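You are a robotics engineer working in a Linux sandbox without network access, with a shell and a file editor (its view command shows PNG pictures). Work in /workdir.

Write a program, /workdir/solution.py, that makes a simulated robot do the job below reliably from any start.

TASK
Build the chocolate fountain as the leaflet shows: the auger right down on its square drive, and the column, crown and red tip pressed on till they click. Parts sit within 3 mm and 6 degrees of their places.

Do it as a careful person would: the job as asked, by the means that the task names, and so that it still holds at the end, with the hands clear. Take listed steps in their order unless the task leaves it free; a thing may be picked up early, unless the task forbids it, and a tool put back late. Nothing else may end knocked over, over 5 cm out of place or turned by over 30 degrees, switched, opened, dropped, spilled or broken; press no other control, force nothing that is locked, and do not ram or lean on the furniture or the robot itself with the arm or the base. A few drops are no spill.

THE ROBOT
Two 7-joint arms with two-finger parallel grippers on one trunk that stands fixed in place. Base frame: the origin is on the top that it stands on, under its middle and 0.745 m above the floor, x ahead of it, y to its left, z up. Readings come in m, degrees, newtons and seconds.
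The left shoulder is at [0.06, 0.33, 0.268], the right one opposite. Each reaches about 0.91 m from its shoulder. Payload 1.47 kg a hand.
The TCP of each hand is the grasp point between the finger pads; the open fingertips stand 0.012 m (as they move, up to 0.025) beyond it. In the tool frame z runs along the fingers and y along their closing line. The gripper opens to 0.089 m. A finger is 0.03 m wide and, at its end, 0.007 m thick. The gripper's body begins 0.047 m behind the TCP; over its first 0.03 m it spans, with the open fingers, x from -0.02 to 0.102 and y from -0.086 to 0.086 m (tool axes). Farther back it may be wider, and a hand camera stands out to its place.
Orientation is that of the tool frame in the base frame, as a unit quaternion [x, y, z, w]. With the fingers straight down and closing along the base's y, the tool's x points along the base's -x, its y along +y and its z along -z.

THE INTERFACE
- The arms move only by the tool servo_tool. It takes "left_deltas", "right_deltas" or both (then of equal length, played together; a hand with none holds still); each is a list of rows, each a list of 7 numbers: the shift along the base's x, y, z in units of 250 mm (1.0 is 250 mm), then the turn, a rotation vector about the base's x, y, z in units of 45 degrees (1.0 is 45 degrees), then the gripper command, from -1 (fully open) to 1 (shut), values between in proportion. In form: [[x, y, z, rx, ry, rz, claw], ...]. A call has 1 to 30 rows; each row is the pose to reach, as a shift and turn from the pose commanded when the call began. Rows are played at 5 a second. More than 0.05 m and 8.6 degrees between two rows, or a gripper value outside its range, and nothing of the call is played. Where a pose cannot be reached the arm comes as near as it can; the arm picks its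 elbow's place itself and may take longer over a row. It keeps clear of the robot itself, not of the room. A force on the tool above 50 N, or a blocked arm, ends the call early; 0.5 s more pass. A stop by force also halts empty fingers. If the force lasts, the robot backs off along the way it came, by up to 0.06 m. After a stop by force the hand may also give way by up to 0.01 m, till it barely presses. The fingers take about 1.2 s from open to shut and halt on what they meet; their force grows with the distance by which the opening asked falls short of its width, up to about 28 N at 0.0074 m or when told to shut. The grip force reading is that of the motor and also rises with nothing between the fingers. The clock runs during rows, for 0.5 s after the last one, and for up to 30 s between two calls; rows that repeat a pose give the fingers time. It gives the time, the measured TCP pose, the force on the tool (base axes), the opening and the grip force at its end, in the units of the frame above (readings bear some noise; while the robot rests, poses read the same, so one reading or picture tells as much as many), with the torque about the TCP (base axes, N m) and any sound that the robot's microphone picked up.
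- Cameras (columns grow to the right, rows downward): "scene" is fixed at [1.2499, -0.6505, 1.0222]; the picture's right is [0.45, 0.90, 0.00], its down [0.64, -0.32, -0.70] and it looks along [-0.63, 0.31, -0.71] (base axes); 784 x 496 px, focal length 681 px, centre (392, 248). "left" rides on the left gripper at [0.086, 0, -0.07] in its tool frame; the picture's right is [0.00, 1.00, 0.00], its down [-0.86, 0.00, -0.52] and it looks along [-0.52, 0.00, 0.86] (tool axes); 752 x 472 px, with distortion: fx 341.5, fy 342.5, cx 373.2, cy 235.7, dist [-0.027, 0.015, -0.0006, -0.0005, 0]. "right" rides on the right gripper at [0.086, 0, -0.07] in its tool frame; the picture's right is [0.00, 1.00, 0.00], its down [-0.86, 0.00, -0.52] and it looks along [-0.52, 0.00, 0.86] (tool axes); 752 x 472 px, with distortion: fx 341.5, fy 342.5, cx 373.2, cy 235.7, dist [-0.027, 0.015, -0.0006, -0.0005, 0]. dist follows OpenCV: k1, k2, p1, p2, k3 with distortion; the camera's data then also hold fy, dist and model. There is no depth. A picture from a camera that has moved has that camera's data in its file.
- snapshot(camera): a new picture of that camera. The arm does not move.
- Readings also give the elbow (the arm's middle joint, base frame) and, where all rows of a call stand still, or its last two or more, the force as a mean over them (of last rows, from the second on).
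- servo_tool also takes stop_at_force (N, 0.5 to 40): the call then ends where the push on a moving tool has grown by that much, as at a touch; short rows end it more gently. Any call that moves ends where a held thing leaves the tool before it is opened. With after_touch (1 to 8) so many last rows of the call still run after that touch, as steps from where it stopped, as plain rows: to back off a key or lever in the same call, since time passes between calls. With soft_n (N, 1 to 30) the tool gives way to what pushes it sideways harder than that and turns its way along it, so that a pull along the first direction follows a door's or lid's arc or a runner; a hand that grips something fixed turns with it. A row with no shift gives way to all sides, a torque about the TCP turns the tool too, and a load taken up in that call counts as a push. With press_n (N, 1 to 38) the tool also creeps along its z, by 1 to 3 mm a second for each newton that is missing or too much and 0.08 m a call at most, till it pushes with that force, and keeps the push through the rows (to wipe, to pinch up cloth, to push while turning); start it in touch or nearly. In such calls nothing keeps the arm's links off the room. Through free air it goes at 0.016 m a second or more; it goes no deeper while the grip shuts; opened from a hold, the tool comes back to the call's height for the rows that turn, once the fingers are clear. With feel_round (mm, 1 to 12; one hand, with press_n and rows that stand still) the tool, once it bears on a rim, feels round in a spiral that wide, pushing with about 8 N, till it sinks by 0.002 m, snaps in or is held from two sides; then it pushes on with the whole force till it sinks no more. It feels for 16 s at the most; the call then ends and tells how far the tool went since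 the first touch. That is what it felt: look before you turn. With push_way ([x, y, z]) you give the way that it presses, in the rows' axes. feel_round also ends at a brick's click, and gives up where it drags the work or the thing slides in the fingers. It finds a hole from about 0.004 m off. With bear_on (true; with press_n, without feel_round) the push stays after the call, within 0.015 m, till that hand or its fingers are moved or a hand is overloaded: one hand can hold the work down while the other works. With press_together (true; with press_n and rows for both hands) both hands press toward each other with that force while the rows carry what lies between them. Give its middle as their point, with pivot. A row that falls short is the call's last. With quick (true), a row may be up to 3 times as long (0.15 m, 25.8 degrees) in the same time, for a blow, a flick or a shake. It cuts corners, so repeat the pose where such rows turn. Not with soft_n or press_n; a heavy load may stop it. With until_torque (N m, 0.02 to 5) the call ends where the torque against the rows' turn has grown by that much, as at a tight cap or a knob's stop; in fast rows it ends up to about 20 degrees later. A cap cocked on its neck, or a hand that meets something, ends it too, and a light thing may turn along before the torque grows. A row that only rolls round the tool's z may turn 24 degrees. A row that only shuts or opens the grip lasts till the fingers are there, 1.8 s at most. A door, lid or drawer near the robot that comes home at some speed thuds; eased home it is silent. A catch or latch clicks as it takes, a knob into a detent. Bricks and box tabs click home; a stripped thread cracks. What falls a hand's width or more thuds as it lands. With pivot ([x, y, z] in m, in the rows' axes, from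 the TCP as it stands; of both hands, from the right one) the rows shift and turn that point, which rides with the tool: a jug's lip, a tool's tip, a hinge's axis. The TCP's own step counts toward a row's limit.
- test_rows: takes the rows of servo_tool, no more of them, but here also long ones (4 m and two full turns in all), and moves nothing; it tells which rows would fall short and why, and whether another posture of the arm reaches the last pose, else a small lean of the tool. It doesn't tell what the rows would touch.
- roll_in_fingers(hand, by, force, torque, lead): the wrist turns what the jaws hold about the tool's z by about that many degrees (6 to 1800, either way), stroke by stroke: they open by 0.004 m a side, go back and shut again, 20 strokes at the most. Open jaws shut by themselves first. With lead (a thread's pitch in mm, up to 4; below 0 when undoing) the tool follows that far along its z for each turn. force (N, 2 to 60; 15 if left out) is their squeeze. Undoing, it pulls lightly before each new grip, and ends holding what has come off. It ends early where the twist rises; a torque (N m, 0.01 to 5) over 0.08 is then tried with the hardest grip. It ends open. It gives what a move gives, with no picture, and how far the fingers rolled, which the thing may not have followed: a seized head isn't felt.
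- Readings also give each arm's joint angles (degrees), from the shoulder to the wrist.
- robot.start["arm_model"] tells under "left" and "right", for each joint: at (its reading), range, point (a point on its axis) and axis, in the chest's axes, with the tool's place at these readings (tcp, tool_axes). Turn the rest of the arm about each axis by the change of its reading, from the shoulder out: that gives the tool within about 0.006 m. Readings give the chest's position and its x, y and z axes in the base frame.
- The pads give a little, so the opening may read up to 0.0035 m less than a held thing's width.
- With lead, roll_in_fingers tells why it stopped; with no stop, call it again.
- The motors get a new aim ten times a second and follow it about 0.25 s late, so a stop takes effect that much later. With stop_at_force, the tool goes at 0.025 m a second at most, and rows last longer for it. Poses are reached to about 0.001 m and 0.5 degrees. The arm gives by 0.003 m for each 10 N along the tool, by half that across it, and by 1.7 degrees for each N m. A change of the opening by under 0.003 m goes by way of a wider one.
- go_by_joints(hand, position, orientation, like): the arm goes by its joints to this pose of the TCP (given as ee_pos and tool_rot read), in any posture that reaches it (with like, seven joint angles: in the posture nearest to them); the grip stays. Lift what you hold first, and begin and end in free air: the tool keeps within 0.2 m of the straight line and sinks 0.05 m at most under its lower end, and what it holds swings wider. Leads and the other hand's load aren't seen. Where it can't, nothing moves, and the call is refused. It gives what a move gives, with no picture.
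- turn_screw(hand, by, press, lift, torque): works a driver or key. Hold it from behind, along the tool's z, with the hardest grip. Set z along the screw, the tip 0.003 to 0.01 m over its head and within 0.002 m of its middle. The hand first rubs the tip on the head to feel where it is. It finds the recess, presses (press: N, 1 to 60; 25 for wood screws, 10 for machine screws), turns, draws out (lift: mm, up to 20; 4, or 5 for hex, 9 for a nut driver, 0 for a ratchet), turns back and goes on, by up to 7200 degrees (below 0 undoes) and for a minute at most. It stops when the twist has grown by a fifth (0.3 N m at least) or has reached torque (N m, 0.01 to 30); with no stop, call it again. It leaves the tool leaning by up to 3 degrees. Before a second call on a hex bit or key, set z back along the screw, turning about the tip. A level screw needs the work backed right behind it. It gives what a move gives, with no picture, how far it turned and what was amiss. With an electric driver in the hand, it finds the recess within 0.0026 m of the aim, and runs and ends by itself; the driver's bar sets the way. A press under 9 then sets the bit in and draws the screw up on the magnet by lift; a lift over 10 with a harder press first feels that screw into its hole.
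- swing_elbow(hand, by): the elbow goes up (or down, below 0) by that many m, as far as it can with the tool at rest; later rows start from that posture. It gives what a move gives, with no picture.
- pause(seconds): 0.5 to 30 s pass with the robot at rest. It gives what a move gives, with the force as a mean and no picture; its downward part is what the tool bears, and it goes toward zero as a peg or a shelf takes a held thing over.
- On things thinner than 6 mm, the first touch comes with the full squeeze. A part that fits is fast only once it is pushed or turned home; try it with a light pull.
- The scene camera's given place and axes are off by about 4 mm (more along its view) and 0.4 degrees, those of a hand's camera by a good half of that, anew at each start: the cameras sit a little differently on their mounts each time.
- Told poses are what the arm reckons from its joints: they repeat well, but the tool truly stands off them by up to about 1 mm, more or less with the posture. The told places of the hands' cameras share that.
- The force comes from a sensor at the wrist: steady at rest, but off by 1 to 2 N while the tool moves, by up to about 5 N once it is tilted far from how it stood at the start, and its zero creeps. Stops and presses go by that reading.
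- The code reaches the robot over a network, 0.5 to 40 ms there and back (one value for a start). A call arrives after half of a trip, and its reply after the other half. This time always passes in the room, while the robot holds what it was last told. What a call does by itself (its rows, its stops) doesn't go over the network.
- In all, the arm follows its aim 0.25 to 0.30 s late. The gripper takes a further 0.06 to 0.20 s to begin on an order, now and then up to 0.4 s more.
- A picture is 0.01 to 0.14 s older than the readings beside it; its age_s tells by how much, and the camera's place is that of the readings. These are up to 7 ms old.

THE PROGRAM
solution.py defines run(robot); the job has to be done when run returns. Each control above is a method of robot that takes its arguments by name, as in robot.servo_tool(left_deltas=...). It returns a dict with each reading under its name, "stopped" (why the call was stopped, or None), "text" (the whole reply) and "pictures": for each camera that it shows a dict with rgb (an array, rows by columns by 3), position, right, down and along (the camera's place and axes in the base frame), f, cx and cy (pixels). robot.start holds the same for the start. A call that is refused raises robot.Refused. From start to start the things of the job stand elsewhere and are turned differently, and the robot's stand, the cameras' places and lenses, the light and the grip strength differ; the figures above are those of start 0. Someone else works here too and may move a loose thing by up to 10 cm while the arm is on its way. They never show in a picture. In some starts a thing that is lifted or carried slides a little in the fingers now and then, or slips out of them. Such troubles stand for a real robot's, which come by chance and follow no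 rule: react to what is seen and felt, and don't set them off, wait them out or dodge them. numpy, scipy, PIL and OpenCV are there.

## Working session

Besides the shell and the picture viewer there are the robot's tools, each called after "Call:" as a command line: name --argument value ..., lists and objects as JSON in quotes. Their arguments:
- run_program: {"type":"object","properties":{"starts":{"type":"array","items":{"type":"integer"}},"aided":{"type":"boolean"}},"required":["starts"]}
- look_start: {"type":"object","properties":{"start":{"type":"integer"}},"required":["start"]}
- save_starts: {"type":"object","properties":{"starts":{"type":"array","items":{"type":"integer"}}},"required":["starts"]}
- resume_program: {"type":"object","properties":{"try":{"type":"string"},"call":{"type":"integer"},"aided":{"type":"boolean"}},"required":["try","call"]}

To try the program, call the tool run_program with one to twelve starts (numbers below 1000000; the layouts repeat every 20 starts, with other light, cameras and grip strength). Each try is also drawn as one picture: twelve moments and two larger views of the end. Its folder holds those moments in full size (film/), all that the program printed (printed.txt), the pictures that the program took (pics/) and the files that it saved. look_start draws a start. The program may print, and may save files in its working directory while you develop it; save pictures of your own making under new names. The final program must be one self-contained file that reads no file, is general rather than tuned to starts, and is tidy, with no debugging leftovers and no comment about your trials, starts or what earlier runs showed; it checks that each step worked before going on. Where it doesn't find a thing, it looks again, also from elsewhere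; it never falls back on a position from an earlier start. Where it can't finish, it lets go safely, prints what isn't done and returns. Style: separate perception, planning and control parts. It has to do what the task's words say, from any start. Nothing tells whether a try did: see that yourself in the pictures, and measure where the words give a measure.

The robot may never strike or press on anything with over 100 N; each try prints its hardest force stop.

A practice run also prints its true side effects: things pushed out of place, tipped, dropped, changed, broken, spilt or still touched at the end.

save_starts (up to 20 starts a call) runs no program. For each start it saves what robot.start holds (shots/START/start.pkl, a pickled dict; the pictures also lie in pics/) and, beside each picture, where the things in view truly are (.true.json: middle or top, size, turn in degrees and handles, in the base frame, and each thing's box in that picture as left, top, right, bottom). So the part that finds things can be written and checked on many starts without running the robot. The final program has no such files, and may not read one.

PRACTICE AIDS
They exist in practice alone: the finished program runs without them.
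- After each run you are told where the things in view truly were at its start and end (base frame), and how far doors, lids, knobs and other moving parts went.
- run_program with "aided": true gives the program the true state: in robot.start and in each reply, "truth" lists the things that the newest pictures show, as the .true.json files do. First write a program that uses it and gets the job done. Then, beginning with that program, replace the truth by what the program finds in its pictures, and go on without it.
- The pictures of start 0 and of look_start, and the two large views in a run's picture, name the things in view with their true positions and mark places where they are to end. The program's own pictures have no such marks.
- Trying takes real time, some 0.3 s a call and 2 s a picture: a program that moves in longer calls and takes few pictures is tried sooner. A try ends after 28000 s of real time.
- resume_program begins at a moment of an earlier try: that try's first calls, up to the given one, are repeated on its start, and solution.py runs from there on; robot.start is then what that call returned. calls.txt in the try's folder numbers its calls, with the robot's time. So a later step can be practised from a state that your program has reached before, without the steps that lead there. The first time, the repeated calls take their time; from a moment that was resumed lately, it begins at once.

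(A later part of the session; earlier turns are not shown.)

Call:
run_program --starts '[2025,2023,2036,2030,2021,2028]' --aided true

```text
start 2025: the program ran to its end; ended at 246 s after 123 calls; force stops 0; side effects: none; picture: runs/017_start2025/film.png
truly, at the start (base frame, m): white auger middle [0.82, -0.085, 0.099], turned 0.0 degrees; brown spacer middle [0.587, -0.047, 0.019], turned 122.0 degrees; large fountain tier middle [0.48, -0.1, 0.023], turned 0.0 degrees; brown spacer middle [0.361, -0.37, 0.014], turned 88.0 degrees; medium fountain tier middle [0.68, -0.095, 0.023], turned 0.0 degrees; brown spacer middle [0.885, -0.137, 0.019], turned -64.0 degrees; small fountain tier middle [0.303, -0.139, 0.023], turned 68.0 degrees; fountain column middle [0.346, -0.261, 0.091], turned -73.0 degrees; copper crown middle [0.737, -0.37, 0.014], turned -121.0 degrees; red auger tip middle [0.769, -0.241, 0.02], turned -129.0 degrees; chocolate fountain leaflet middle [0.607, 0.103, 0.133], turned 0.0 degrees; chocolate fountain base middle [0.59, -0.255, 0.052], turned 0.0 degrees; blue party board middle [0.59, -0.195, 0.028], turned 0.0 degrees
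truly, at the end (base frame, m): white auger middle [0.59, -0.255, 0.153], turned -93.0 degrees; brown spacer middle [0.587, -0.047, 0.019], turned 122.0 degrees; large fountain tier middle [0.48, -0.1, 0.023], turned 0.0 degrees; brown spacer middle [0.361, -0.37, 0.014], turned 88.0 degrees; medium fountain tier middle [0.68, -0.095, 0.023], turned 0.0 degrees; brown spacer middle [0.429, -0.224, 0.019], turned 176.0 degrees; small fountain tier middle [0.303, -0.139, 0.023], turned 68.0 degrees; fountain column middle [0.59, -0.255, 0.145], turned -73.0 degrees; copper crown middle [0.737, -0.37, 0.014], turned -121.0 degrees; red auger tip middle [0.769, -0.241, 0.02], turned -129.0 degrees; chocolate fountain base middle [0.59, -0.255, 0.052], turned 0.0 degrees
Looking again: the auger is not in the fingers.
Not finished: TEST OVER. Still to be put on: spacer, large tier, spacer, medium tier, spacer, small tier, crown, red tip.
t 246.2 wall 508 looks 22

start 2023: the program ran to its end; ended at 339 s after 160 calls; force stops 0; side effects: none; picture: runs/017_start2023/film.png
truly, at the start (base frame, m): white auger middle [0.77, -0.085, 0.099], turned 0.0 degrees; brown spacer middle [0.221, -0.225, 0.016], turned 76.0 degrees; large fountain tier middle [0.43, -0.1, 0.023], turned 0.0 degrees; brown spacer middle [0.33, -0.273, 0.019], turned -80.0 degrees; medium fountain tier middle [0.674, -0.083, 0.023], turned 118.0 degrees; brown spacer middle [0.836, -0.265, 0.019], turned 125.0 degrees; small fountain tier middle [0.302, -0.124, 0.023], turned 173.0 degrees; fountain column middle [0.407, -0.338, 0.091], turned 71.0 degrees; copper crown middle [0.684, -0.254, 0.019], turned -14.0 degrees; red auger tip middle [0.695, -0.177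, 0.02], turned -86.0 degrees; chocolate fountain leaflet middle [0.576, 0.123, 0.133], turned -2.0 degrees; chocolate fountain base middle [0.54, -0.255, 0.052], turned 0.0 degrees; blue party board middle [0.54, -0.195, 0.028], turned 0.0 degrees
truly, at the end (base frame, m): white auger middle [0.54, -0.255, 0.153], turned -89.0 degrees; brown spacer middle [0.221, -0.225, 0.016], turned 76.0 degrees; large fountain tier middle [0.43, -0.1, 0.023], turned 0.0 degrees; brown spacer middle [0.33, -0.273, 0.019], turned -80.0 degrees; medium fountain tier middle [0.674, -0.083, 0.023], turned 118.0 degrees; brown spacer middle [0.836, -0.265, 0.019], turned 125.0 degrees; small fountain tier middle [0.302, -0.124, 0.023], turned 173.0 degrees; fountain column middle [0.54, -0.255, 0.145], turned 71.0 degrees; copper crown middle [0.684, -0.254, 0.019], turned -12.0 degrees; red auger tip middle [0.695, -0.177, 0.02], turned -86.0 degrees; chocolate fountain base middle [0.54, -0.255, 0.052], turned 0.0 degrees
Looking again: the auger is not in the fingers.
Not finished: TEST OVER. Still to be put on: spacer, large tier, spacer, medium tier, spacer, small tier, crown, red tip.
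t 338.8 wall 624 looks 29

start 2036: the program ran to its end; ended at 187 s after 99 calls; force stops 0; side effects: none; picture: runs/017_start2036/film.png
truly, at the start (base frame, m): white auger middle [0.72, -0.085, 0.099], turned 0.0 degrees; brown spacer middle [0.34, -0.235, 0.019], turned 0.0 degrees; large fountain tier middle [0.38, -0.1, 0.023], turned 0.0 degrees; brown spacer middle [0.487, -0.036, 0.018], turned 92.0 degrees; medium fountain tier middle [0.591, -0.082, 0.023], turned -152.0 degrees; brown spacer middle [0.71, -0.16, 0.019], turned 21.0 degrees; small fountain tier middle [0.197, -0.124, 0.023], turned 155.0 degrees; fountain column middle [0.24, -0.316, 0.091], turned -21.0 degrees; copper crown middle [0.67, -0.27, 0.019], turned 68.0 degrees; red auger tip middle [0.65, -0.197, 0.02], turned 55.0 degrees; chocolate fountain leaflet middle [0.529, 0.117, 0.133], turned -1.0 degrees; chocolate fountain base middle [0.49, -0.255, 0.052], turned 0.0 degrees; blue party board middle [0.49, -0.195, 0.028], turned 0.0 degrees
truly, at the end (base frame, m): white auger middle [0.49, -0.255, 0.153], turned -176.0 degrees; brown spacer middle [0.34, -0.235, 0.019], turned 0.0 degrees; large fountain tier middle [0.38, -0.1, 0.023], turned 0.0 degrees; brown spacer middle [0.487, -0.036, 0.018], turned 92.0 degrees; medium fountain tier middle [0.591, -0.082, 0.023], turned -152.0 degrees; brown spacer middle [0.71, -0.16, 0.019], turned 21.0 degrees; small fountain tier middle [0.197, -0.124, 0.023], turned 156.0 degrees; fountain column middle [0.49, -0.255, 0.145], turned -22.0 degrees; copper crown middle [0.67, -0.27, 0.019], turned 68.0 degrees; red auger tip middle [0.65, -0.197, 0.02], turned 55.0 degrees; chocolate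 fountain base middle [0.49, -0.255, 0.052], turned 0.0 degrees; blue party board middle [0.49, -0.195, 0.028], turned 0.0 degrees
Looking again: the auger is not in the fingers.
Not finished: TEST OVER. Still to be put on: spacer, large tier, spacer, medium tier, spacer, small tier, crown, red tip.
t 186.5 wall 429 looks 19

start 2030: the program ran to its end; ended at 190 s after 110 calls; force stops 0; side effects: none; picture: runs/017_start2030/film.png
truly, at the start (base frame, m): white auger middle [0.72, -0.085, 0.099], turned 0.0 degrees; brown spacer middle [0.162, -0.241, 0.014], turned 72.0 degrees; large fountain tier middle [0.38, -0.1, 0.023], turned 0.0 degrees; brown spacer middle [0.154, -0.057, 0.009], turned 113.0 degrees; medium fountain tier middle [0.58, -0.095, 0.023], turned 0.0 degrees; brown spacer middle [0.778, -0.136, 0.019], turned 113.0 degrees; small fountain tier middle [0.256, -0.14, 0.023], turned 86.0 degrees; fountain column middle [0.225, -0.274, 0.091], turned 135.0 degrees; copper crown middle [0.645, -0.263, 0.019], turned 112.0 degrees; red auger tip middle [0.674, -0.168, 0.02], turned 65.0 degrees; chocolate fountain base middle [0.49, -0.255, 0.052], turned 0.0 degrees; blue party board middle [0.49, -0.195, 0.028], turned 0.0 degrees; chocolate fountain leaflet middle [0.509, 0.146, 0.133], turned -9.0 degrees
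truly, at the end (base frame, m): white auger middle [0.49, -0.255, 0.153], turned 4.0 degrees; brown spacer middle [0.162, -0.241, 0.014], turned 72.0 degrees; large fountain tier middle [0.38, -0.1, 0.023], turned 0.0 degrees; brown spacer middle [0.154, -0.057, 0.009], turned 113.0 degrees; medium fountain tier middle [0.58, -0.095, 0.023], turned 0.0 degrees; brown spacer middle [0.778, -0.136, 0.019], turned 113.0 degrees; small fountain tier middle [0.256, -0.14, 0.023], turned 86.0 degrees; fountain column middle [0.49, -0.255, 0.145], turned 135.0 degrees; copper crown middle [0.645, -0.263, 0.019], turned 112.0 degrees; red auger tip middle [0.674, -0.168, 0.02], turned 65.0 degrees; chocolate fountain base middle [0.49, -0.255, 0.052], turned 0.0 degrees; chocolate fountain leaflet middle [0.509, 0.146, 0.133], turned -9.0 degrees; blue party board middle [0.49, -0.195, 0.028], turned 0.0 degrees
Looking again: the auger is not in the fingers.
Not finished: TEST OVER. Still to be put on: spacer, large tier, spacer, medium tier, spacer, small tier, crown, red tip.
t 190.4 wall 421 looks 19

start 2021: the program ran to its end; ended at 341 s after 177 calls; force stops 0; side effects: none; picture: runs/017_start2021/film.png
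truly, at the start (base frame, m): white auger middle [0.82, -0.085, 0.099], turned 0.0 degrees; brown spacer middle [0.311, -0.26, 0.019], turned -165.0 degrees; large fountain tier middle [0.48, -0.1, 0.023], turned 0.0 degrees; brown spacer middle [0.347, -0.172, 0.019], turned 64.0 degrees; medium fountain tier middle [0.702, -0.091, 0.023], turned 74.0 degrees; brown spacer middle [0.731, -0.375, 0.009], turned 118.0 degrees; small fountain tier middle [0.308, -0.018, 0.019], turned 173.0 degrees; fountain column middle [0.37, -0.38, 0.081], turned -67.0 degrees; copper crown middle [0.732, -0.213, 0.019], turned -22.0 degrees; red auger tip middle [0.605, -0.107, 0.02], turned 41.0 degrees; chocolate fountain leaflet middle [0.692, 0.104, 0.133], turned 1.0 degrees; chocolate fountain base middle [0.59, -0.255, 0.052], turned 0.0 degrees; blue party board middle [0.59, -0.195, 0.028], turned 0.0 degrees
truly, at the end (base frame, m): white auger middle [0.59, -0.255, 0.153], turned 4.0 degrees; brown spacer middle [0.311, -0.26, 0.019], turned -165.0 degrees; large fountain tier middle [0.48, -0.1, 0.023], turned 0.0 degrees; brown spacer middle [0.347, -0.172, 0.019], turned 64.0 degrees; medium fountain tier middle [0.702, -0.091, 0.023], turned 74.0 degrees; brown spacer middle [0.731, -0.375, 0.009], turned 118.0 degrees; small fountain tier middle [0.308, -0.018, 0.019], turned 173.0 degrees; fountain column middle [0.59, -0.255, 0.145], turned -66.0 degrees; copper crown middle [0.356, -0.098, 0.019], turned -97.0 degrees; red auger tip middle [0.605, -0.107, 0.02], turned 41.0 degrees; chocolate fountain base middle [0.59, -0.255, 0.052], turned 0.0 degrees
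Looking again: the auger is not in the fingers.
Looking again: the auger is not in the fingers.
Not finished: TEST OVER. Still to be put on: spacer, large tier, spacer, medium tier, spacer, small tier, crown, red tip.
t 340.8 wall 628 looks 35

start 2028: the program ran to its end; ended at 183 s after 90 calls; force stops 0; side effects: none; picture: runs/017_start2028/film.png
truly, at the start (base frame, m): white auger middle [0.72, -0.085, 0.099], turned 0.0 degrees; brown spacer middle [0.22, -0.234, 0.019], turned 33.0 degrees; large fountain tier middle [0.38, -0.1, 0.023], turned 0.0 degrees; brown spacer middle [0.324, -0.37, 0.014], turned -34.0 degrees; medium fountain tier middle [0.587, -0.065, 0.023], turned 175.0 degrees; brown spacer middle [0.766, -0.153, 0.019], turned -49.0 degrees; small fountain tier middle [0.18, -0.024, 0.019], turned -22.0 degrees; fountain column middle [0.205, -0.31, 0.091], turned 165.0 degrees; copper crown middle [0.648, -0.346, 0.019], turned 121.0 degrees; red auger tip middle [0.671, -0.145, 0.02], turned -119.0 degrees; chocolate fountain leaflet middle [0.576, 0.107, 0.133], turned 2.0 degrees; chocolate fountain base middle [0.49, -0.255, 0.052], turned 0.0 degrees; blue party board middle [0.49, -0.195, 0.028], turned 0.0 degrees
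truly, at the end (base frame, m): white auger middle [0.49, -0.255, 0.153], turned 83.0 degrees; brown spacer middle [0.22, -0.234, 0.019], turned 33.0 degrees; large fountain tier middle [0.38, -0.1, 0.023], turned 0.0 degrees; brown spacer middle [0.324, -0.37, 0.014], turned -34.0 degrees; medium fountain tier middle [0.587, -0.065, 0.023], turned 175.0 degrees; brown spacer middle [0.766, -0.153, 0.019], turned -49.0 degrees; small fountain tier middle [0.18, -0.024, 0.019], turned -23.0 degrees; fountain column middle [0.49, -0.255, 0.145], turned 165.0 degrees; copper crown middle [0.648, -0.346, 0.019], turned 121.0 degrees; red auger tip middle [0.671, -0.145, 0.02], turned -119.0 degrees; chocolate fountain base middle [0.49, -0.255, 0.052], turned 0.0 degrees; blue party board middle [0.49, -0.195, 0.028], turned 0.0 degrees
Looking again: the auger is not in the fingers.
Not finished: TEST OVER. Still to be put on: spacer, large tier, spacer, medium tier, spacer, small tier, crown, red tip.
t 183.3 wall 412 looks 19
```

```bash
cd /workdir && cp -r src src_v5
```

```text
(no output)
```

Call:
run_program --starts '[200,201,202,203,204,205,206,207,208,209,210,211]'

```text
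start 200: the program ran to its end; ended at 429 s after 245 calls; force stops 0; side effects: none; picture: runs/018_start200/film.png
truly, at the start (base frame, m): white auger middle [0.72, -0.085, 0.099], turned 0.0 degrees; brown spacer middle [0.199, -0.093, 0.019], turned 35.0 degrees; large fountain tier middle [0.38, -0.1, 0.023], turned 0.0 degrees; brown spacer middle [0.172, -0.174, 0.016], turned 14.0 degrees; medium fountain tier middle [0.605, -0.089, 0.023], turned -80.0 degrees; brown spacer middle [0.767, -0.156, 0.019], turned -120.0 degrees; small fountain tier middle [0.181, -0.29, 0.023], turned -130.0 degrees; fountain column middle [0.262, -0.316, 0.091], turned -94.0 degrees; copper crown middle [0.645, -0.305, 0.019], turned 0.0 degrees; red auger tip middle [0.663, -0.248, 0.02], turned 118.0 degrees; chocolate fountain leaflet middle [0.51, 0.127, 0.133], turned 1.0 degrees; chocolate fountain base middle [0.49, -0.255, 0.052], turned 0.0 degrees; blue party board middle [0.49, -0.195, 0.028], turned 0.0 degrees
truly, at the end (base frame, m): white auger middle [0.49, -0.255, 0.153], turned 91.0 degrees; large fountain tier middle [0.491, -0.255, 0.115], turned 30.0 degrees; medium fountain tier middle [0.49, -0.255, 0.159], turned -78.0 degrees; brown spacer middle [0.491, -0.255, 0.181], turned -119.0 degrees; small fountain tier middle [0.491, -0.255, 0.203], turned -99.0 degrees; fountain column middle [0.49, -0.255, 0.145], turned -94.0 degrees; copper crown middle [0.49, -0.255, 0.227], turned 0.0 degrees; red auger tip middle [0.49, -0.255, 0.242], turned 118.0 degrees; chocolate fountain base middle [0.49, -0.255, 0.052], turned 0.0 degrees; chocolate fountain leaflet middle [0.51, 0.127, 0.133], turned 1.0 degrees; blue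 party board middle [0.49, -0.195, 0.028], turned 0.0 degrees
Looking again: the medium tier is not where it was.
The fountain is built.
t 429.1 wall 911 looks 51

start 201: the program ran to its end; ended at 439 s after 238 calls; force stops 0; side effects: none; picture: runs/018_start201/film.png
truly, at the start (base frame, m): white auger middle [0.82, -0.085, 0.099], turned 0.0 degrees; brown spacer middle [0.311, -0.26, 0.019], turned -165.0 degrees; large fountain tier middle [0.48, -0.1, 0.023], turned 0.0 degrees; brown spacer middle [0.347, -0.172, 0.019], turned 64.0 degrees; medium fountain tier middle [0.702, -0.091, 0.023], turned 74.0 degrees; brown spacer middle [0.731, -0.375, 0.009], turned 118.0 degrees; small fountain tier middle [0.308, -0.018, 0.019], turned 173.0 degrees; fountain column middle [0.37, -0.38, 0.081], turned -67.0 degrees; copper crown middle [0.732, -0.213, 0.019], turned -22.0 degrees; red auger tip middle [0.605, -0.107, 0.02], turned 41.0 degrees; chocolate fountain base middle [0.59, -0.255, 0.052], turned 0.0 degrees; blue party board middle [0.59, -0.195, 0.028], turned 0.0 degrees; chocolate fountain leaflet middle [0.692, 0.104, 0.133], turned 1.0 degrees
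truly, at the end (base frame, m): white auger middle [0.59, -0.255, 0.153], turned 91.0 degrees; brown spacer middle [0.59, -0.255, 0.093], turned -179.0 degrees; large fountain tier middle [0.591, -0.255, 0.115], turned 0.0 degrees; brown spacer middle [0.59, -0.255, 0.181], turned 95.0 degrees; medium fountain tier middle [0.59, -0.255, 0.159], turned 45.0 degrees; small fountain tier middle [0.59, -0.255, 0.203], turned 97.0 degrees; fountain column middle [0.59, -0.255, 0.145], turned -67.0 degrees; copper crown middle [0.59, -0.255, 0.227], turned -127.0 degrees; red auger tip middle [0.59, -0.255, 0.242], turned 41.0 degrees; chocolate fountain base middle [0.59, -0.255, 0.052], turned 0.0 degrees
The fountain is built.
t 438.7 wall 976 looks 47

start 202: the program ran to its end; ended at 438 s after 236 calls; force stops 0; side effects: none; picture: runs/018_start202/film.png
truly, at the start (base frame, m): white auger middle [0.82, -0.085, 0.099], turned 0.0 degrees; brown spacer middle [0.356, -0.374, 0.009], turned -144.0 degrees; large fountain tier middle [0.48, -0.1, 0.023], turned 0.0 degrees; brown spacer middle [0.338, -0.194, 0.019], turned -169.0 degrees; medium fountain tier middle [0.68, -0.095, 0.023], turned 0.0 degrees; brown spacer middle [0.878, -0.187, 0.019], turned 9.0 degrees; small fountain tier middle [0.294, -0.083, 0.023], turned 70.0 degrees; fountain column middle [0.459, -0.366, 0.081], turned 64.0 degrees; copper crown middle [0.75, -0.355, 0.018], turned 50.0 degrees; red auger tip middle [0.718, -0.211, 0.02], turned -108.0 degrees; chocolate fountain base middle [0.59, -0.255, 0.052], turned 0.0 degrees; blue party board middle [0.59, -0.195, 0.028], turned 0.0 degrees; chocolate fountain leaflet middle [0.639, 0.08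, 0.133], turned 1.0 degrees
truly, at the end (base frame, m): white auger middle [0.59, -0.255, 0.153], turned 79.0 degrees; brown spacer middle [0.59, -0.255, 0.093], turned -143.0 degrees; large fountain tier middle [0.591, -0.255, 0.115], turned -15.0 degrees; brown spacer middle [0.59, -0.255, 0.137], turned -138.0 degrees; medium fountain tier middle [0.591, -0.255, 0.159], turned -30.0 degrees; brown spacer middle [0.59, -0.255, 0.181], turned -67.0 degrees; small fountain tier middle [0.59, -0.256, 0.203], turned -4.0 degrees; fountain column middle [0.59, -0.255, 0.145], turned 64.0 degrees; copper crown middle [0.59, -0.255, 0.227], turned 49.0 degrees; red auger tip middle [0.59, -0.255, 0.242], turned -116.0 degrees; chocolate fountain base middle [0.59, -0.255, 0.052], turned 0.0 degrees
The fountain is built.
t 438.1 wall 983 looks 50

start 203: the program ran to its end; ended at 527 s after 280 calls; force stops 0; side effects: none; picture: runs/018_start203/film.png
truly, at the start (base frame, m): white auger middle [0.77, -0.085, 0.099], turned 0.0 degrees; brown spacer middle [0.221, -0.225, 0.016], turned 76.0 degrees; large fountain tier middle [0.43, -0.1, 0.023], turned 0.0 degrees; brown spacer middle [0.33, -0.273, 0.019], turned -80.0 degrees; medium fountain tier middle [0.674, -0.083, 0.023], turned 118.0 degrees; brown spacer middle [0.836, -0.265, 0.019], turned 125.0 degrees; small fountain tier middle [0.302, -0.124, 0.023], turned 173.0 degrees; fountain column middle [0.407, -0.338, 0.091], turned 71.0 degrees; copper crown middle [0.684, -0.254, 0.019], turned -14.0 degrees; red auger tip middle [0.695, -0.177, 0.02], turned -86.0 degrees; chocolate fountain leaflet middle [0.576, 0.123, 0.133], turned -2.0 degrees; chocolate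 fountain base middle [0.54, -0.255, 0.052], turned 0.0 degrees; blue party board middle [0.54, -0.195, 0.028], turned 0.0 degrees
truly, at the end (base frame, m): white auger middle [0.846, -0.085, 0.037], turned 84.0 degrees; brown spacer middle [0.221, -0.225, 0.016], turned 76.0 degrees; large fountain tier middle [0.43, -0.1, 0.023], turned 0.0 degrees; brown spacer middle [0.33, -0.273, 0.019], turned -80.0 degrees; medium fountain tier middle [0.674, -0.083, 0.023], turned 118.0 degrees; brown spacer middle [0.836, -0.265, 0.019], turned 125.0 degrees; small fountain tier middle [0.302, -0.124, 0.023], turned 173.0 degrees; fountain column middle [0.54, -0.255, 0.145], turned 72.0 degrees; copper crown middle [0.684, -0.254, 0.019], turned -14.0 degrees; red auger tip middle [0.69, -0.173, 0.02], turned -86.0 degrees; chocolate fountain base middle [0.54, -0.255, 0.052], turned 0.0 degrees
Looking again: the auger does not go on.
Looking again: the hand finds no way there.
Looking again: no auger is to be seen within reach.
Looking again: no auger is to be seen within reach.
Looking again: no auger is to be seen within reach.
Not finished: no auger is to be seen within reach. Still to be put on: auger, spacer, large tier, spacer, medium tier, spacer, small tier, crown, red tip.
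t 527.3 wall 1068 looks 58

start 204: the program ran to its end; ended at 468 s after 274 calls; force stops 0; side effects: none; picture: runs/018_start204/film.png
truly, at the start (base frame, m): white auger middle [0.72, -0.085, 0.099], turned 0.0 degrees; brown spacer middle [0.157, -0.1, 0.009], turned -157.0 degrees; large fountain tier middle [0.38, -0.1, 0.023], turned 0.0 degrees; brown spacer middle [0.175, -0.196, 0.018], turned 115.0 degrees; medium fountain tier middle [0.644, -0.086, 0.023], turned -1.0 degrees; brown spacer middle [0.768, -0.122, 0.019], turned 169.0 degrees; small fountain tier middle [0.32, -0.216, 0.023], turned 84.0 degrees; fountain column middle [0.216, -0.287, 0.091], turned -62.0 degrees; copper crown middle [0.631, -0.294, 0.019], turned 106.0 degrees; red auger tip middle [0.684, -0.163, 0.02], turned 33.0 degrees; chocolate fountain leaflet middle [0.47, 0.112, 0.133], turned 1.0 degrees; chocolate fountain base middle [0.49, -0.255, 0.052], turned 0.0 degrees; blue party board middle [0.49, -0.195, 0.028], turned 0.0 degrees
truly, at the end (base frame, m): white auger middle [0.49, -0.255, 0.153], turned 90.0 degrees; large fountain tier middle [0.49, -0.255, 0.115], turned 30.0 degrees; medium fountain tier middle [0.49, -0.255, 0.159], turned -16.0 degrees; brown spacer middle [0.491, -0.255, 0.137], turned -117.0 degrees; small fountain tier middle [0.491, -0.255, 0.203], turned 89.0 degrees; fountain column middle [0.49, -0.255, 0.145], turned -62.0 degrees; copper crown middle [0.49, -0.255, 0.227], turned 105.0 degrees; red auger tip middle [0.49, -0.255, 0.242], turned 33.0 degrees; chocolate fountain base middle [0.49, -0.255, 0.052], turned 0.0 degrees; chocolate fountain leaflet middle [0.47, 0.112, 0.133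], turned 1.0 degrees; blue party board middle [0.49, -0.195, 0.028], turned 0.0 degrees
Looking again: the spacer is not where it was.
The fountain is built.
t 467.9 wall 1052 looks 54

start 205: the program ran to its end; ended at 493 s after 289 calls; force stops 0; side effects: none; picture: runs/018_start205/film.png
truly, at the start (base frame, m): white auger middle [0.82, -0.085, 0.099], turned 0.0 degrees; brown spacer middle [0.587, -0.047, 0.019], turned 122.0 degrees; large fountain tier middle [0.48, -0.1, 0.023], turned 0.0 degrees; brown spacer middle [0.361, -0.37, 0.014], turned 88.0 degrees; medium fountain tier middle [0.68, -0.095, 0.023], turned 0.0 degrees; brown spacer middle [0.885, -0.137, 0.019], turned -64.0 degrees; small fountain tier middle [0.303, -0.139, 0.023], turned 68.0 degrees; fountain column middle [0.346, -0.261, 0.091], turned -73.0 degrees; copper crown middle [0.737, -0.37, 0.014], turned -121.0 degrees; red auger tip middle [0.769, -0.241, 0.02], turned -129.0 degrees; chocolate fountain leaflet middle [0.607, 0.103, 0.133], turned 0.0 degrees; chocolate fountain base middle [0.59, -0.255, 0.052], turned 0.0 degrees; blue party board middle [0.59, -0.195, 0.028], turned 0.0 degrees
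truly, at the end (base frame, m): white auger middle [0.59, -0.255, 0.153], turned 89.0 degrees; brown spacer middle [0.591, -0.255, 0.181], turned 77.0 degrees; large fountain tier middle [0.59, -0.255, 0.115], turned -15.0 degrees; brown spacer middle [0.59, -0.255, 0.093], turned 150.0 degrees; medium fountain tier middle [0.59, -0.255, 0.159], turned -4.0 degrees; brown spacer middle [0.589, -0.255, 0.137], turned 177.0 degrees; small fountain tier middle [0.59, -0.255, 0.203], turned 69.0 degrees; fountain column middle [0.59, -0.255, 0.145], turned -74.0 degrees; copper crown middle [0.59, -0.255, 0.227], turned -106.0 degrees; red auger tip middle [0.59, -0.255, 0.242], turned -127.0 degrees; chocolate fountain base middle [0.59, -0.255, 0.052], turned 0.0 degrees
Looking again: the medium tier is not where it was.
The fountain is built.
t 492.9 wall 1072 looks 54

start 206: the program ran to its end; ended at 370 s after 216 calls; force stops 0; side effects: none; picture: runs/018_start206/film.png
truly, at the start (base frame, m): white auger middle [0.72, -0.085, 0.099], turned 0.0 degrees; brown spacer middle [0.205, -0.003, 0.009], turned 105.0 degrees; large fountain tier middle [0.38, -0.1, 0.023], turned 0.0 degrees; brown spacer middle [0.169, -0.274, 0.016], turned 19.0 degrees; medium fountain tier middle [0.815, -0.107, 0.02], turned -155.0 degrees; brown spacer middle [0.762, -0.23, 0.019], turned -116.0 degrees; small fountain tier middle [0.211, -0.111, 0.023], turned 147.0 degrees; fountain column middle [0.307, -0.259, 0.091], turned -177.0 degrees; copper crown middle [0.688, -0.327, 0.019], turned 57.0 degrees; red auger tip middle [0.609, -0.154, 0.02], turned 118.0 degrees; chocolate fountain leaflet middle [0.531, 0.116, 0.133], turned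 1.0 degrees; chocolate fountain base middle [0.49, -0.255, 0.052], turned 0.0 degrees; blue party board middle [0.49, -0.195, 0.028], turned 0.0 degrees
truly, at the end (base frame, m): white auger middle [0.49, -0.255, 0.153], turned 89.0 degrees; large fountain tier middle [0.49, -0.256, 0.115], turned 45.0 degrees; medium fountain tier middle [0.49, -0.256, 0.159], turned -170.0 degrees; brown spacer middle [0.49, -0.255, 0.181], turned -117.0 degrees; small fountain tier middle [0.49, -0.254, 0.203], turned 163.0 degrees; fountain column middle [0.49, -0.255, 0.145], turned -176.0 degrees; copper crown middle [0.49, -0.255, 0.227], turned 57.0 degrees; red auger tip middle [0.49, -0.255, 0.242], turned 119.0 degrees; chocolate fountain base middle [0.49, -0.255, 0.052], turned 0.0 degrees; blue party board middle [0.49, -0.195, 0.028], turned 0.0 degrees
The fountain is built.
t 369.8 wall 783 looks 44

start 207: the program ran to its end; ended at 441 s after 251 calls; force stops 0; side effects: none; picture: runs/018_start207/film.png
truly, at the start (base frame, m): white auger middle [0.72, -0.085, 0.099], turned 0.0 degrees; brown spacer middle [0.357, -0.289, 0.019], turned 175.0 degrees; large fountain tier middle [0.38, -0.1, 0.023], turned 0.0 degrees; brown spacer middle [0.152, -0.122, 0.009], turned 85.0 degrees; medium fountain tier middle [0.781, -0.291, 0.023], turned -108.0 degrees; brown spacer middle [0.81, -0.163, 0.016], turned -92.0 degrees; small fountain tier middle [0.252, -0.125, 0.023], turned 174.0 degrees; fountain column middle [0.311, -0.235, 0.091], turned -174.0 degrees; copper crown middle [0.645, -0.305, 0.019], turned 0.0 degrees; red auger tip middle [0.678, -0.13, 0.02], turned 45.0 degrees; chocolate fountain leaflet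 middle [0.511, 0.141, 0.133], turned 4.0 degrees; chocolate fountain base middle [0.49, -0.255, 0.052], turned 0.0 degrees; blue party board middle [0.49, -0.195, 0.028], turned 0.0 degrees
truly, at the end (base frame, m): white auger middle [0.49, -0.256, 0.153], turned 90.0 degrees; brown spacer middle [0.49, -0.255, 0.181], turned 175.0 degrees; large fountain tier middle [0.491, -0.255, 0.115], turned 0.0 degrees; medium fountain tier middle [0.49, -0.255, 0.159], turned -108.0 degrees; brown spacer middle [0.49, -0.255, 0.093], turned -150.0 degrees; small fountain tier middle [0.491, -0.255, 0.203], turned 158.0 degrees; fountain column middle [0.49, -0.255, 0.145], turned -174.0 degrees; copper crown middle [0.49, -0.255, 0.227], turned 0.0 degrees; red auger tip middle [0.49, -0.256, 0.242], turned 43.0 degrees; chocolate fountain base middle [0.49, -0.255, 0.052], turned 0.0 degrees; chocolate fountain leaflet middle [0.511, 0.141, 0.133], turned 4.0 degrees; blue party board middle [0.49, -0.195, 0.028], turned 0.0 degrees
The fountain is built.
t 440.8 wall 1002 looks 50

start 208: the program ran to its end; ended at 368 s after 209 calls; force stops 0; side effects: none; picture: runs/018_start208/film.png
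truly, at the start (base frame, m): white auger middle [0.72, -0.085, 0.099], turned 0.0 degrees; brown spacer middle [0.22, -0.234, 0.019], turned 33.0 degrees; large fountain tier middle [0.38, -0.1, 0.023], turned 0.0 degrees; brown spacer middle [0.324, -0.37, 0.014], turned -34.0 degrees; medium fountain tier middle [0.587, -0.065, 0.023], turned 175.0 degrees; brown spacer middle [0.766, -0.153, 0.019], turned -49.0 degrees; small fountain tier middle [0.18, -0.024, 0.019], turned -23.0 degrees; fountain column middle [0.205, -0.31, 0.091], turned 165.0 degrees; copper crown middle [0.648, -0.346, 0.019], turned 121.0 degrees; red auger tip middle [0.671, -0.145, 0.02], turned -119.0 degrees; chocolate fountain base middle [0.49, -0.255, 0.052], turned 0.0 degrees; blue party board middle [0.49, -0.195, 0.028], turned 0.0 degrees; chocolate fountain leaflet middle [0.576, 0.107, 0.133], turned 2.0 degrees
truly, at the end (base frame, m): white auger middle [0.49, -0.255, 0.153], turned -9.0 degrees; brown spacer middle [0.49, -0.255, 0.093], turned 77.0 degrees; large fountain tier middle [0.491, -0.255, 0.115], turned 45.0 degrees; brown spacer middle [0.49, -0.254, 0.137], turned -34.0 degrees; medium fountain tier middle [0.491, -0.255, 0.159], turned 131.0 degrees; brown spacer middle [0.49, -0.255, 0.181], turned -49.0 degrees; small fountain tier middle [0.49, -0.255, 0.203], turned -38.0 degrees; fountain column middle [0.49, -0.255, 0.145], turned 165.0 degrees; copper crown middle [0.49, -0.255, 0.227], turned 120.0 degrees; red auger tip middle [0.49, -0.255, 0.242], turned -119.0 degrees; chocolate fountain base middle [0.49, -0.255, 0.052], turned 0.0 degrees; blue party board middle [0.49, -0.195, 0.028], turned 0.0 degrees
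The fountain is built.
t 368.1 wall 770 looks 44

start 209: the program ran to its end; ended at 498 s after 275 calls; force stops 0; side effects: none; picture: runs/018_start209/film.png
truly, at the start (base frame, m): white auger middle [0.82, -0.085, 0.099], turned 0.0 degrees; brown spacer middle [0.294, -0.165, 0.019], turned -81.0 degrees; large fountain tier middle [0.48, -0.1, 0.023], turned 0.0 degrees; brown spacer middle [0.452, -0.318, 0.019], turned -65.0 degrees; medium fountain tier middle [0.68, -0.095, 0.023], turned 0.0 degrees; brown spacer middle [0.862, -0.21, 0.019], turned 28.0 degrees; small fountain tier middle [0.313, -0.025, 0.02], turned -111.0 degrees; fountain column middle [0.388, -0.332, 0.091], turned -40.0 degrees; copper crown middle [0.774, -0.278, 0.019], turned -18.0 degrees; red auger tip middle [0.706, -0.209, 0.02], turned -75.0 degrees; chocolate fountain base middle [0.59, -0.255, 0.052], turned 0.0 degrees; chocolate fountain leaflet middle [0.705, 0.12, 0.133], turned -5.0 degrees; blue party board middle [0.59, -0.195, 0.028], turned 0.0 degrees
truly, at the end (base frame, m): white auger middle [0.59, -0.256, 0.153], turned 91.0 degrees; brown spacer middle [0.59, -0.254, 0.137], turned -20.0 degrees; large fountain tier middle [0.591, -0.255, 0.115], turned 0.0 degrees; brown spacer middle [0.59, -0.255, 0.181], turned -96.0 degrees; medium fountain tier middle [0.591, -0.255, 0.159], turned -15.0 degrees; brown spacer middle [0.59, -0.255, 0.093], turned -76.0 degrees; small fountain tier middle [0.591, -0.255, 0.203], turned 175.0 degrees; fountain column middle [0.59, -0.255, 0.145], turned -40.0 degrees; copper crown middle [0.59, -0.255, 0.227], turned -18.0 degrees; red auger tip middle [0.59, -0.256, 0.242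], turned -30.0 degrees; chocolate fountain base middle [0.59, -0.255, 0.052], turned 0.0 degrees
Looking again: the spacer is not where it was.
The fountain is built.
t 497.8 wall 1115 looks 57

start 210: the program ran to its end; ended at 409 s after 229 calls; force stops 0; side effects: none; picture: runs/018_start210/film.png
truly, at the start (base frame, m): white auger middle [0.72, -0.085, 0.099], turned 0.0 degrees; large fountain tier middle [0.38, -0.1, 0.023], turned 0.0 degrees; brown spacer middle [0.154, -0.057, 0.009], turned 113.0 degrees; medium fountain tier middle [0.58, -0.095, 0.023], turned 0.0 degrees; brown spacer middle [0.778, -0.136, 0.019], turned 113.0 degrees; small fountain tier middle [0.256, -0.14, 0.023], turned 86.0 degrees; fountain column middle [0.225, -0.274, 0.091], turned 135.0 degrees; copper crown middle [0.645, -0.263, 0.019], turned 112.0 degrees; red auger tip middle [0.674, -0.168, 0.02], turned 65.0 degrees; chocolate fountain base middle [0.49, -0.255, 0.052], turned 0.0 degrees; blue party board middle [0.49, -0.195, 0.028], turned 0.0 degrees; chocolate fountain leaflet middle [0.509, 0.146, 0.133], turned -9.0 degrees
truly, at the end (base frame, m): white auger middle [0.49, -0.255, 0.153], turned 1.0 degrees; brown spacer middle [0.49, -0.254, 0.181], turned 30.0 degrees; large fountain tier middle [0.49, -0.255, 0.115], turned 0.0 degrees; medium fountain tier middle [0.49, -0.254, 0.159], turned 0.0 degrees; brown spacer middle [0.491, -0.255, 0.137], turned 98.0 degrees; small fountain tier middle [0.49, -0.255, 0.203], turned 57.0 degrees; fountain column middle [0.49, -0.255, 0.145], turned 143.0 degrees; copper crown middle [0.49, -0.255, 0.227], turned 111.0 degrees; red auger tip middle [0.49, -0.255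, 0.242], turned 66.0 degrees; chocolate fountain base middle [0.49, -0.255, 0.052], turned 0.0 degrees; chocolate fountain leaflet middle [0.509, 0.146, 0.133], turned -9.0 degrees; blue party board middle [0.49, -0.195, 0.028], turned 0.0 degrees
Looking again: the column is not in the fingers.
The fountain is built.
t 408.8 wall 897 looks 51

start 211: the program ran to its end; ended at 400 s after 216 calls; force stops 0; side effects: none; picture: runs/018_start211/film.png
truly, at the start (base frame, m): white auger middle [0.72, -0.085, 0.099], turned 0.0 degrees; brown spacer middle [0.289, -0.369, 0.014], turned -4.0 degrees; large fountain tier middle [0.296, -0.119, 0.023], turned 85.0 degrees; brown spacer middle [0.486, -0.056, 0.019], turned 122.0 degrees; medium fountain tier middle [0.58, -0.095, 0.023], turned 0.0 degrees; brown spacer middle [0.684, -0.205, 0.019], turned 122.0 degrees; small fountain tier middle [0.163, -0.137, 0.02], turned -43.0 degrees; fountain column middle [0.33, -0.302, 0.091], turned -151.0 degrees; copper crown middle [0.676, -0.358, 0.016], turned 137.0 degrees; red auger tip middle [0.628, -0.168, 0.02], turned -19.0 degrees; chocolate fountain leaflet middle [0.59, 0.134, 0.133], turned -13.0 degrees; chocolate fountain base middle [0.49, -0.255, 0.052], turned 0.0 degrees; blue party board middle [0.49, -0.195, 0.028], turned 0.0 degrees
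truly, at the end (base frame, m): white auger middle [0.49, -0.255, 0.153], turned -2.0 degrees; large fountain tier middle [0.49, -0.255, 0.115], turned 85.0 degrees; brown spacer middle [0.49, -0.254, 0.093], turned 153.0 degrees; medium fountain tier middle [0.491, -0.255, 0.159], turned 0.0 degrees; brown spacer middle [0.49, -0.255, 0.181], turned 122.0 degrees; small fountain tier middle [0.49, -0.254, 0.203], turned -27.0 degrees; fountain column middle [0.49, -0.255, 0.145], turned -150.0 degrees; copper crown middle [0.49, -0.255, 0.227], turned 135.0 degrees; red auger tip middle [0.49, -0.255, 0.242], turned -17.0 degrees; chocolate fountain base middle [0.49, -0.255, 0.052], turned 0.0 degrees; blue party board middle [0.49, -0.195, 0.028], turned 0.0 degrees
Looking again: the spacer is not in the fingers.
The fountain is built.
t 399.6 wall 883 looks 51
```

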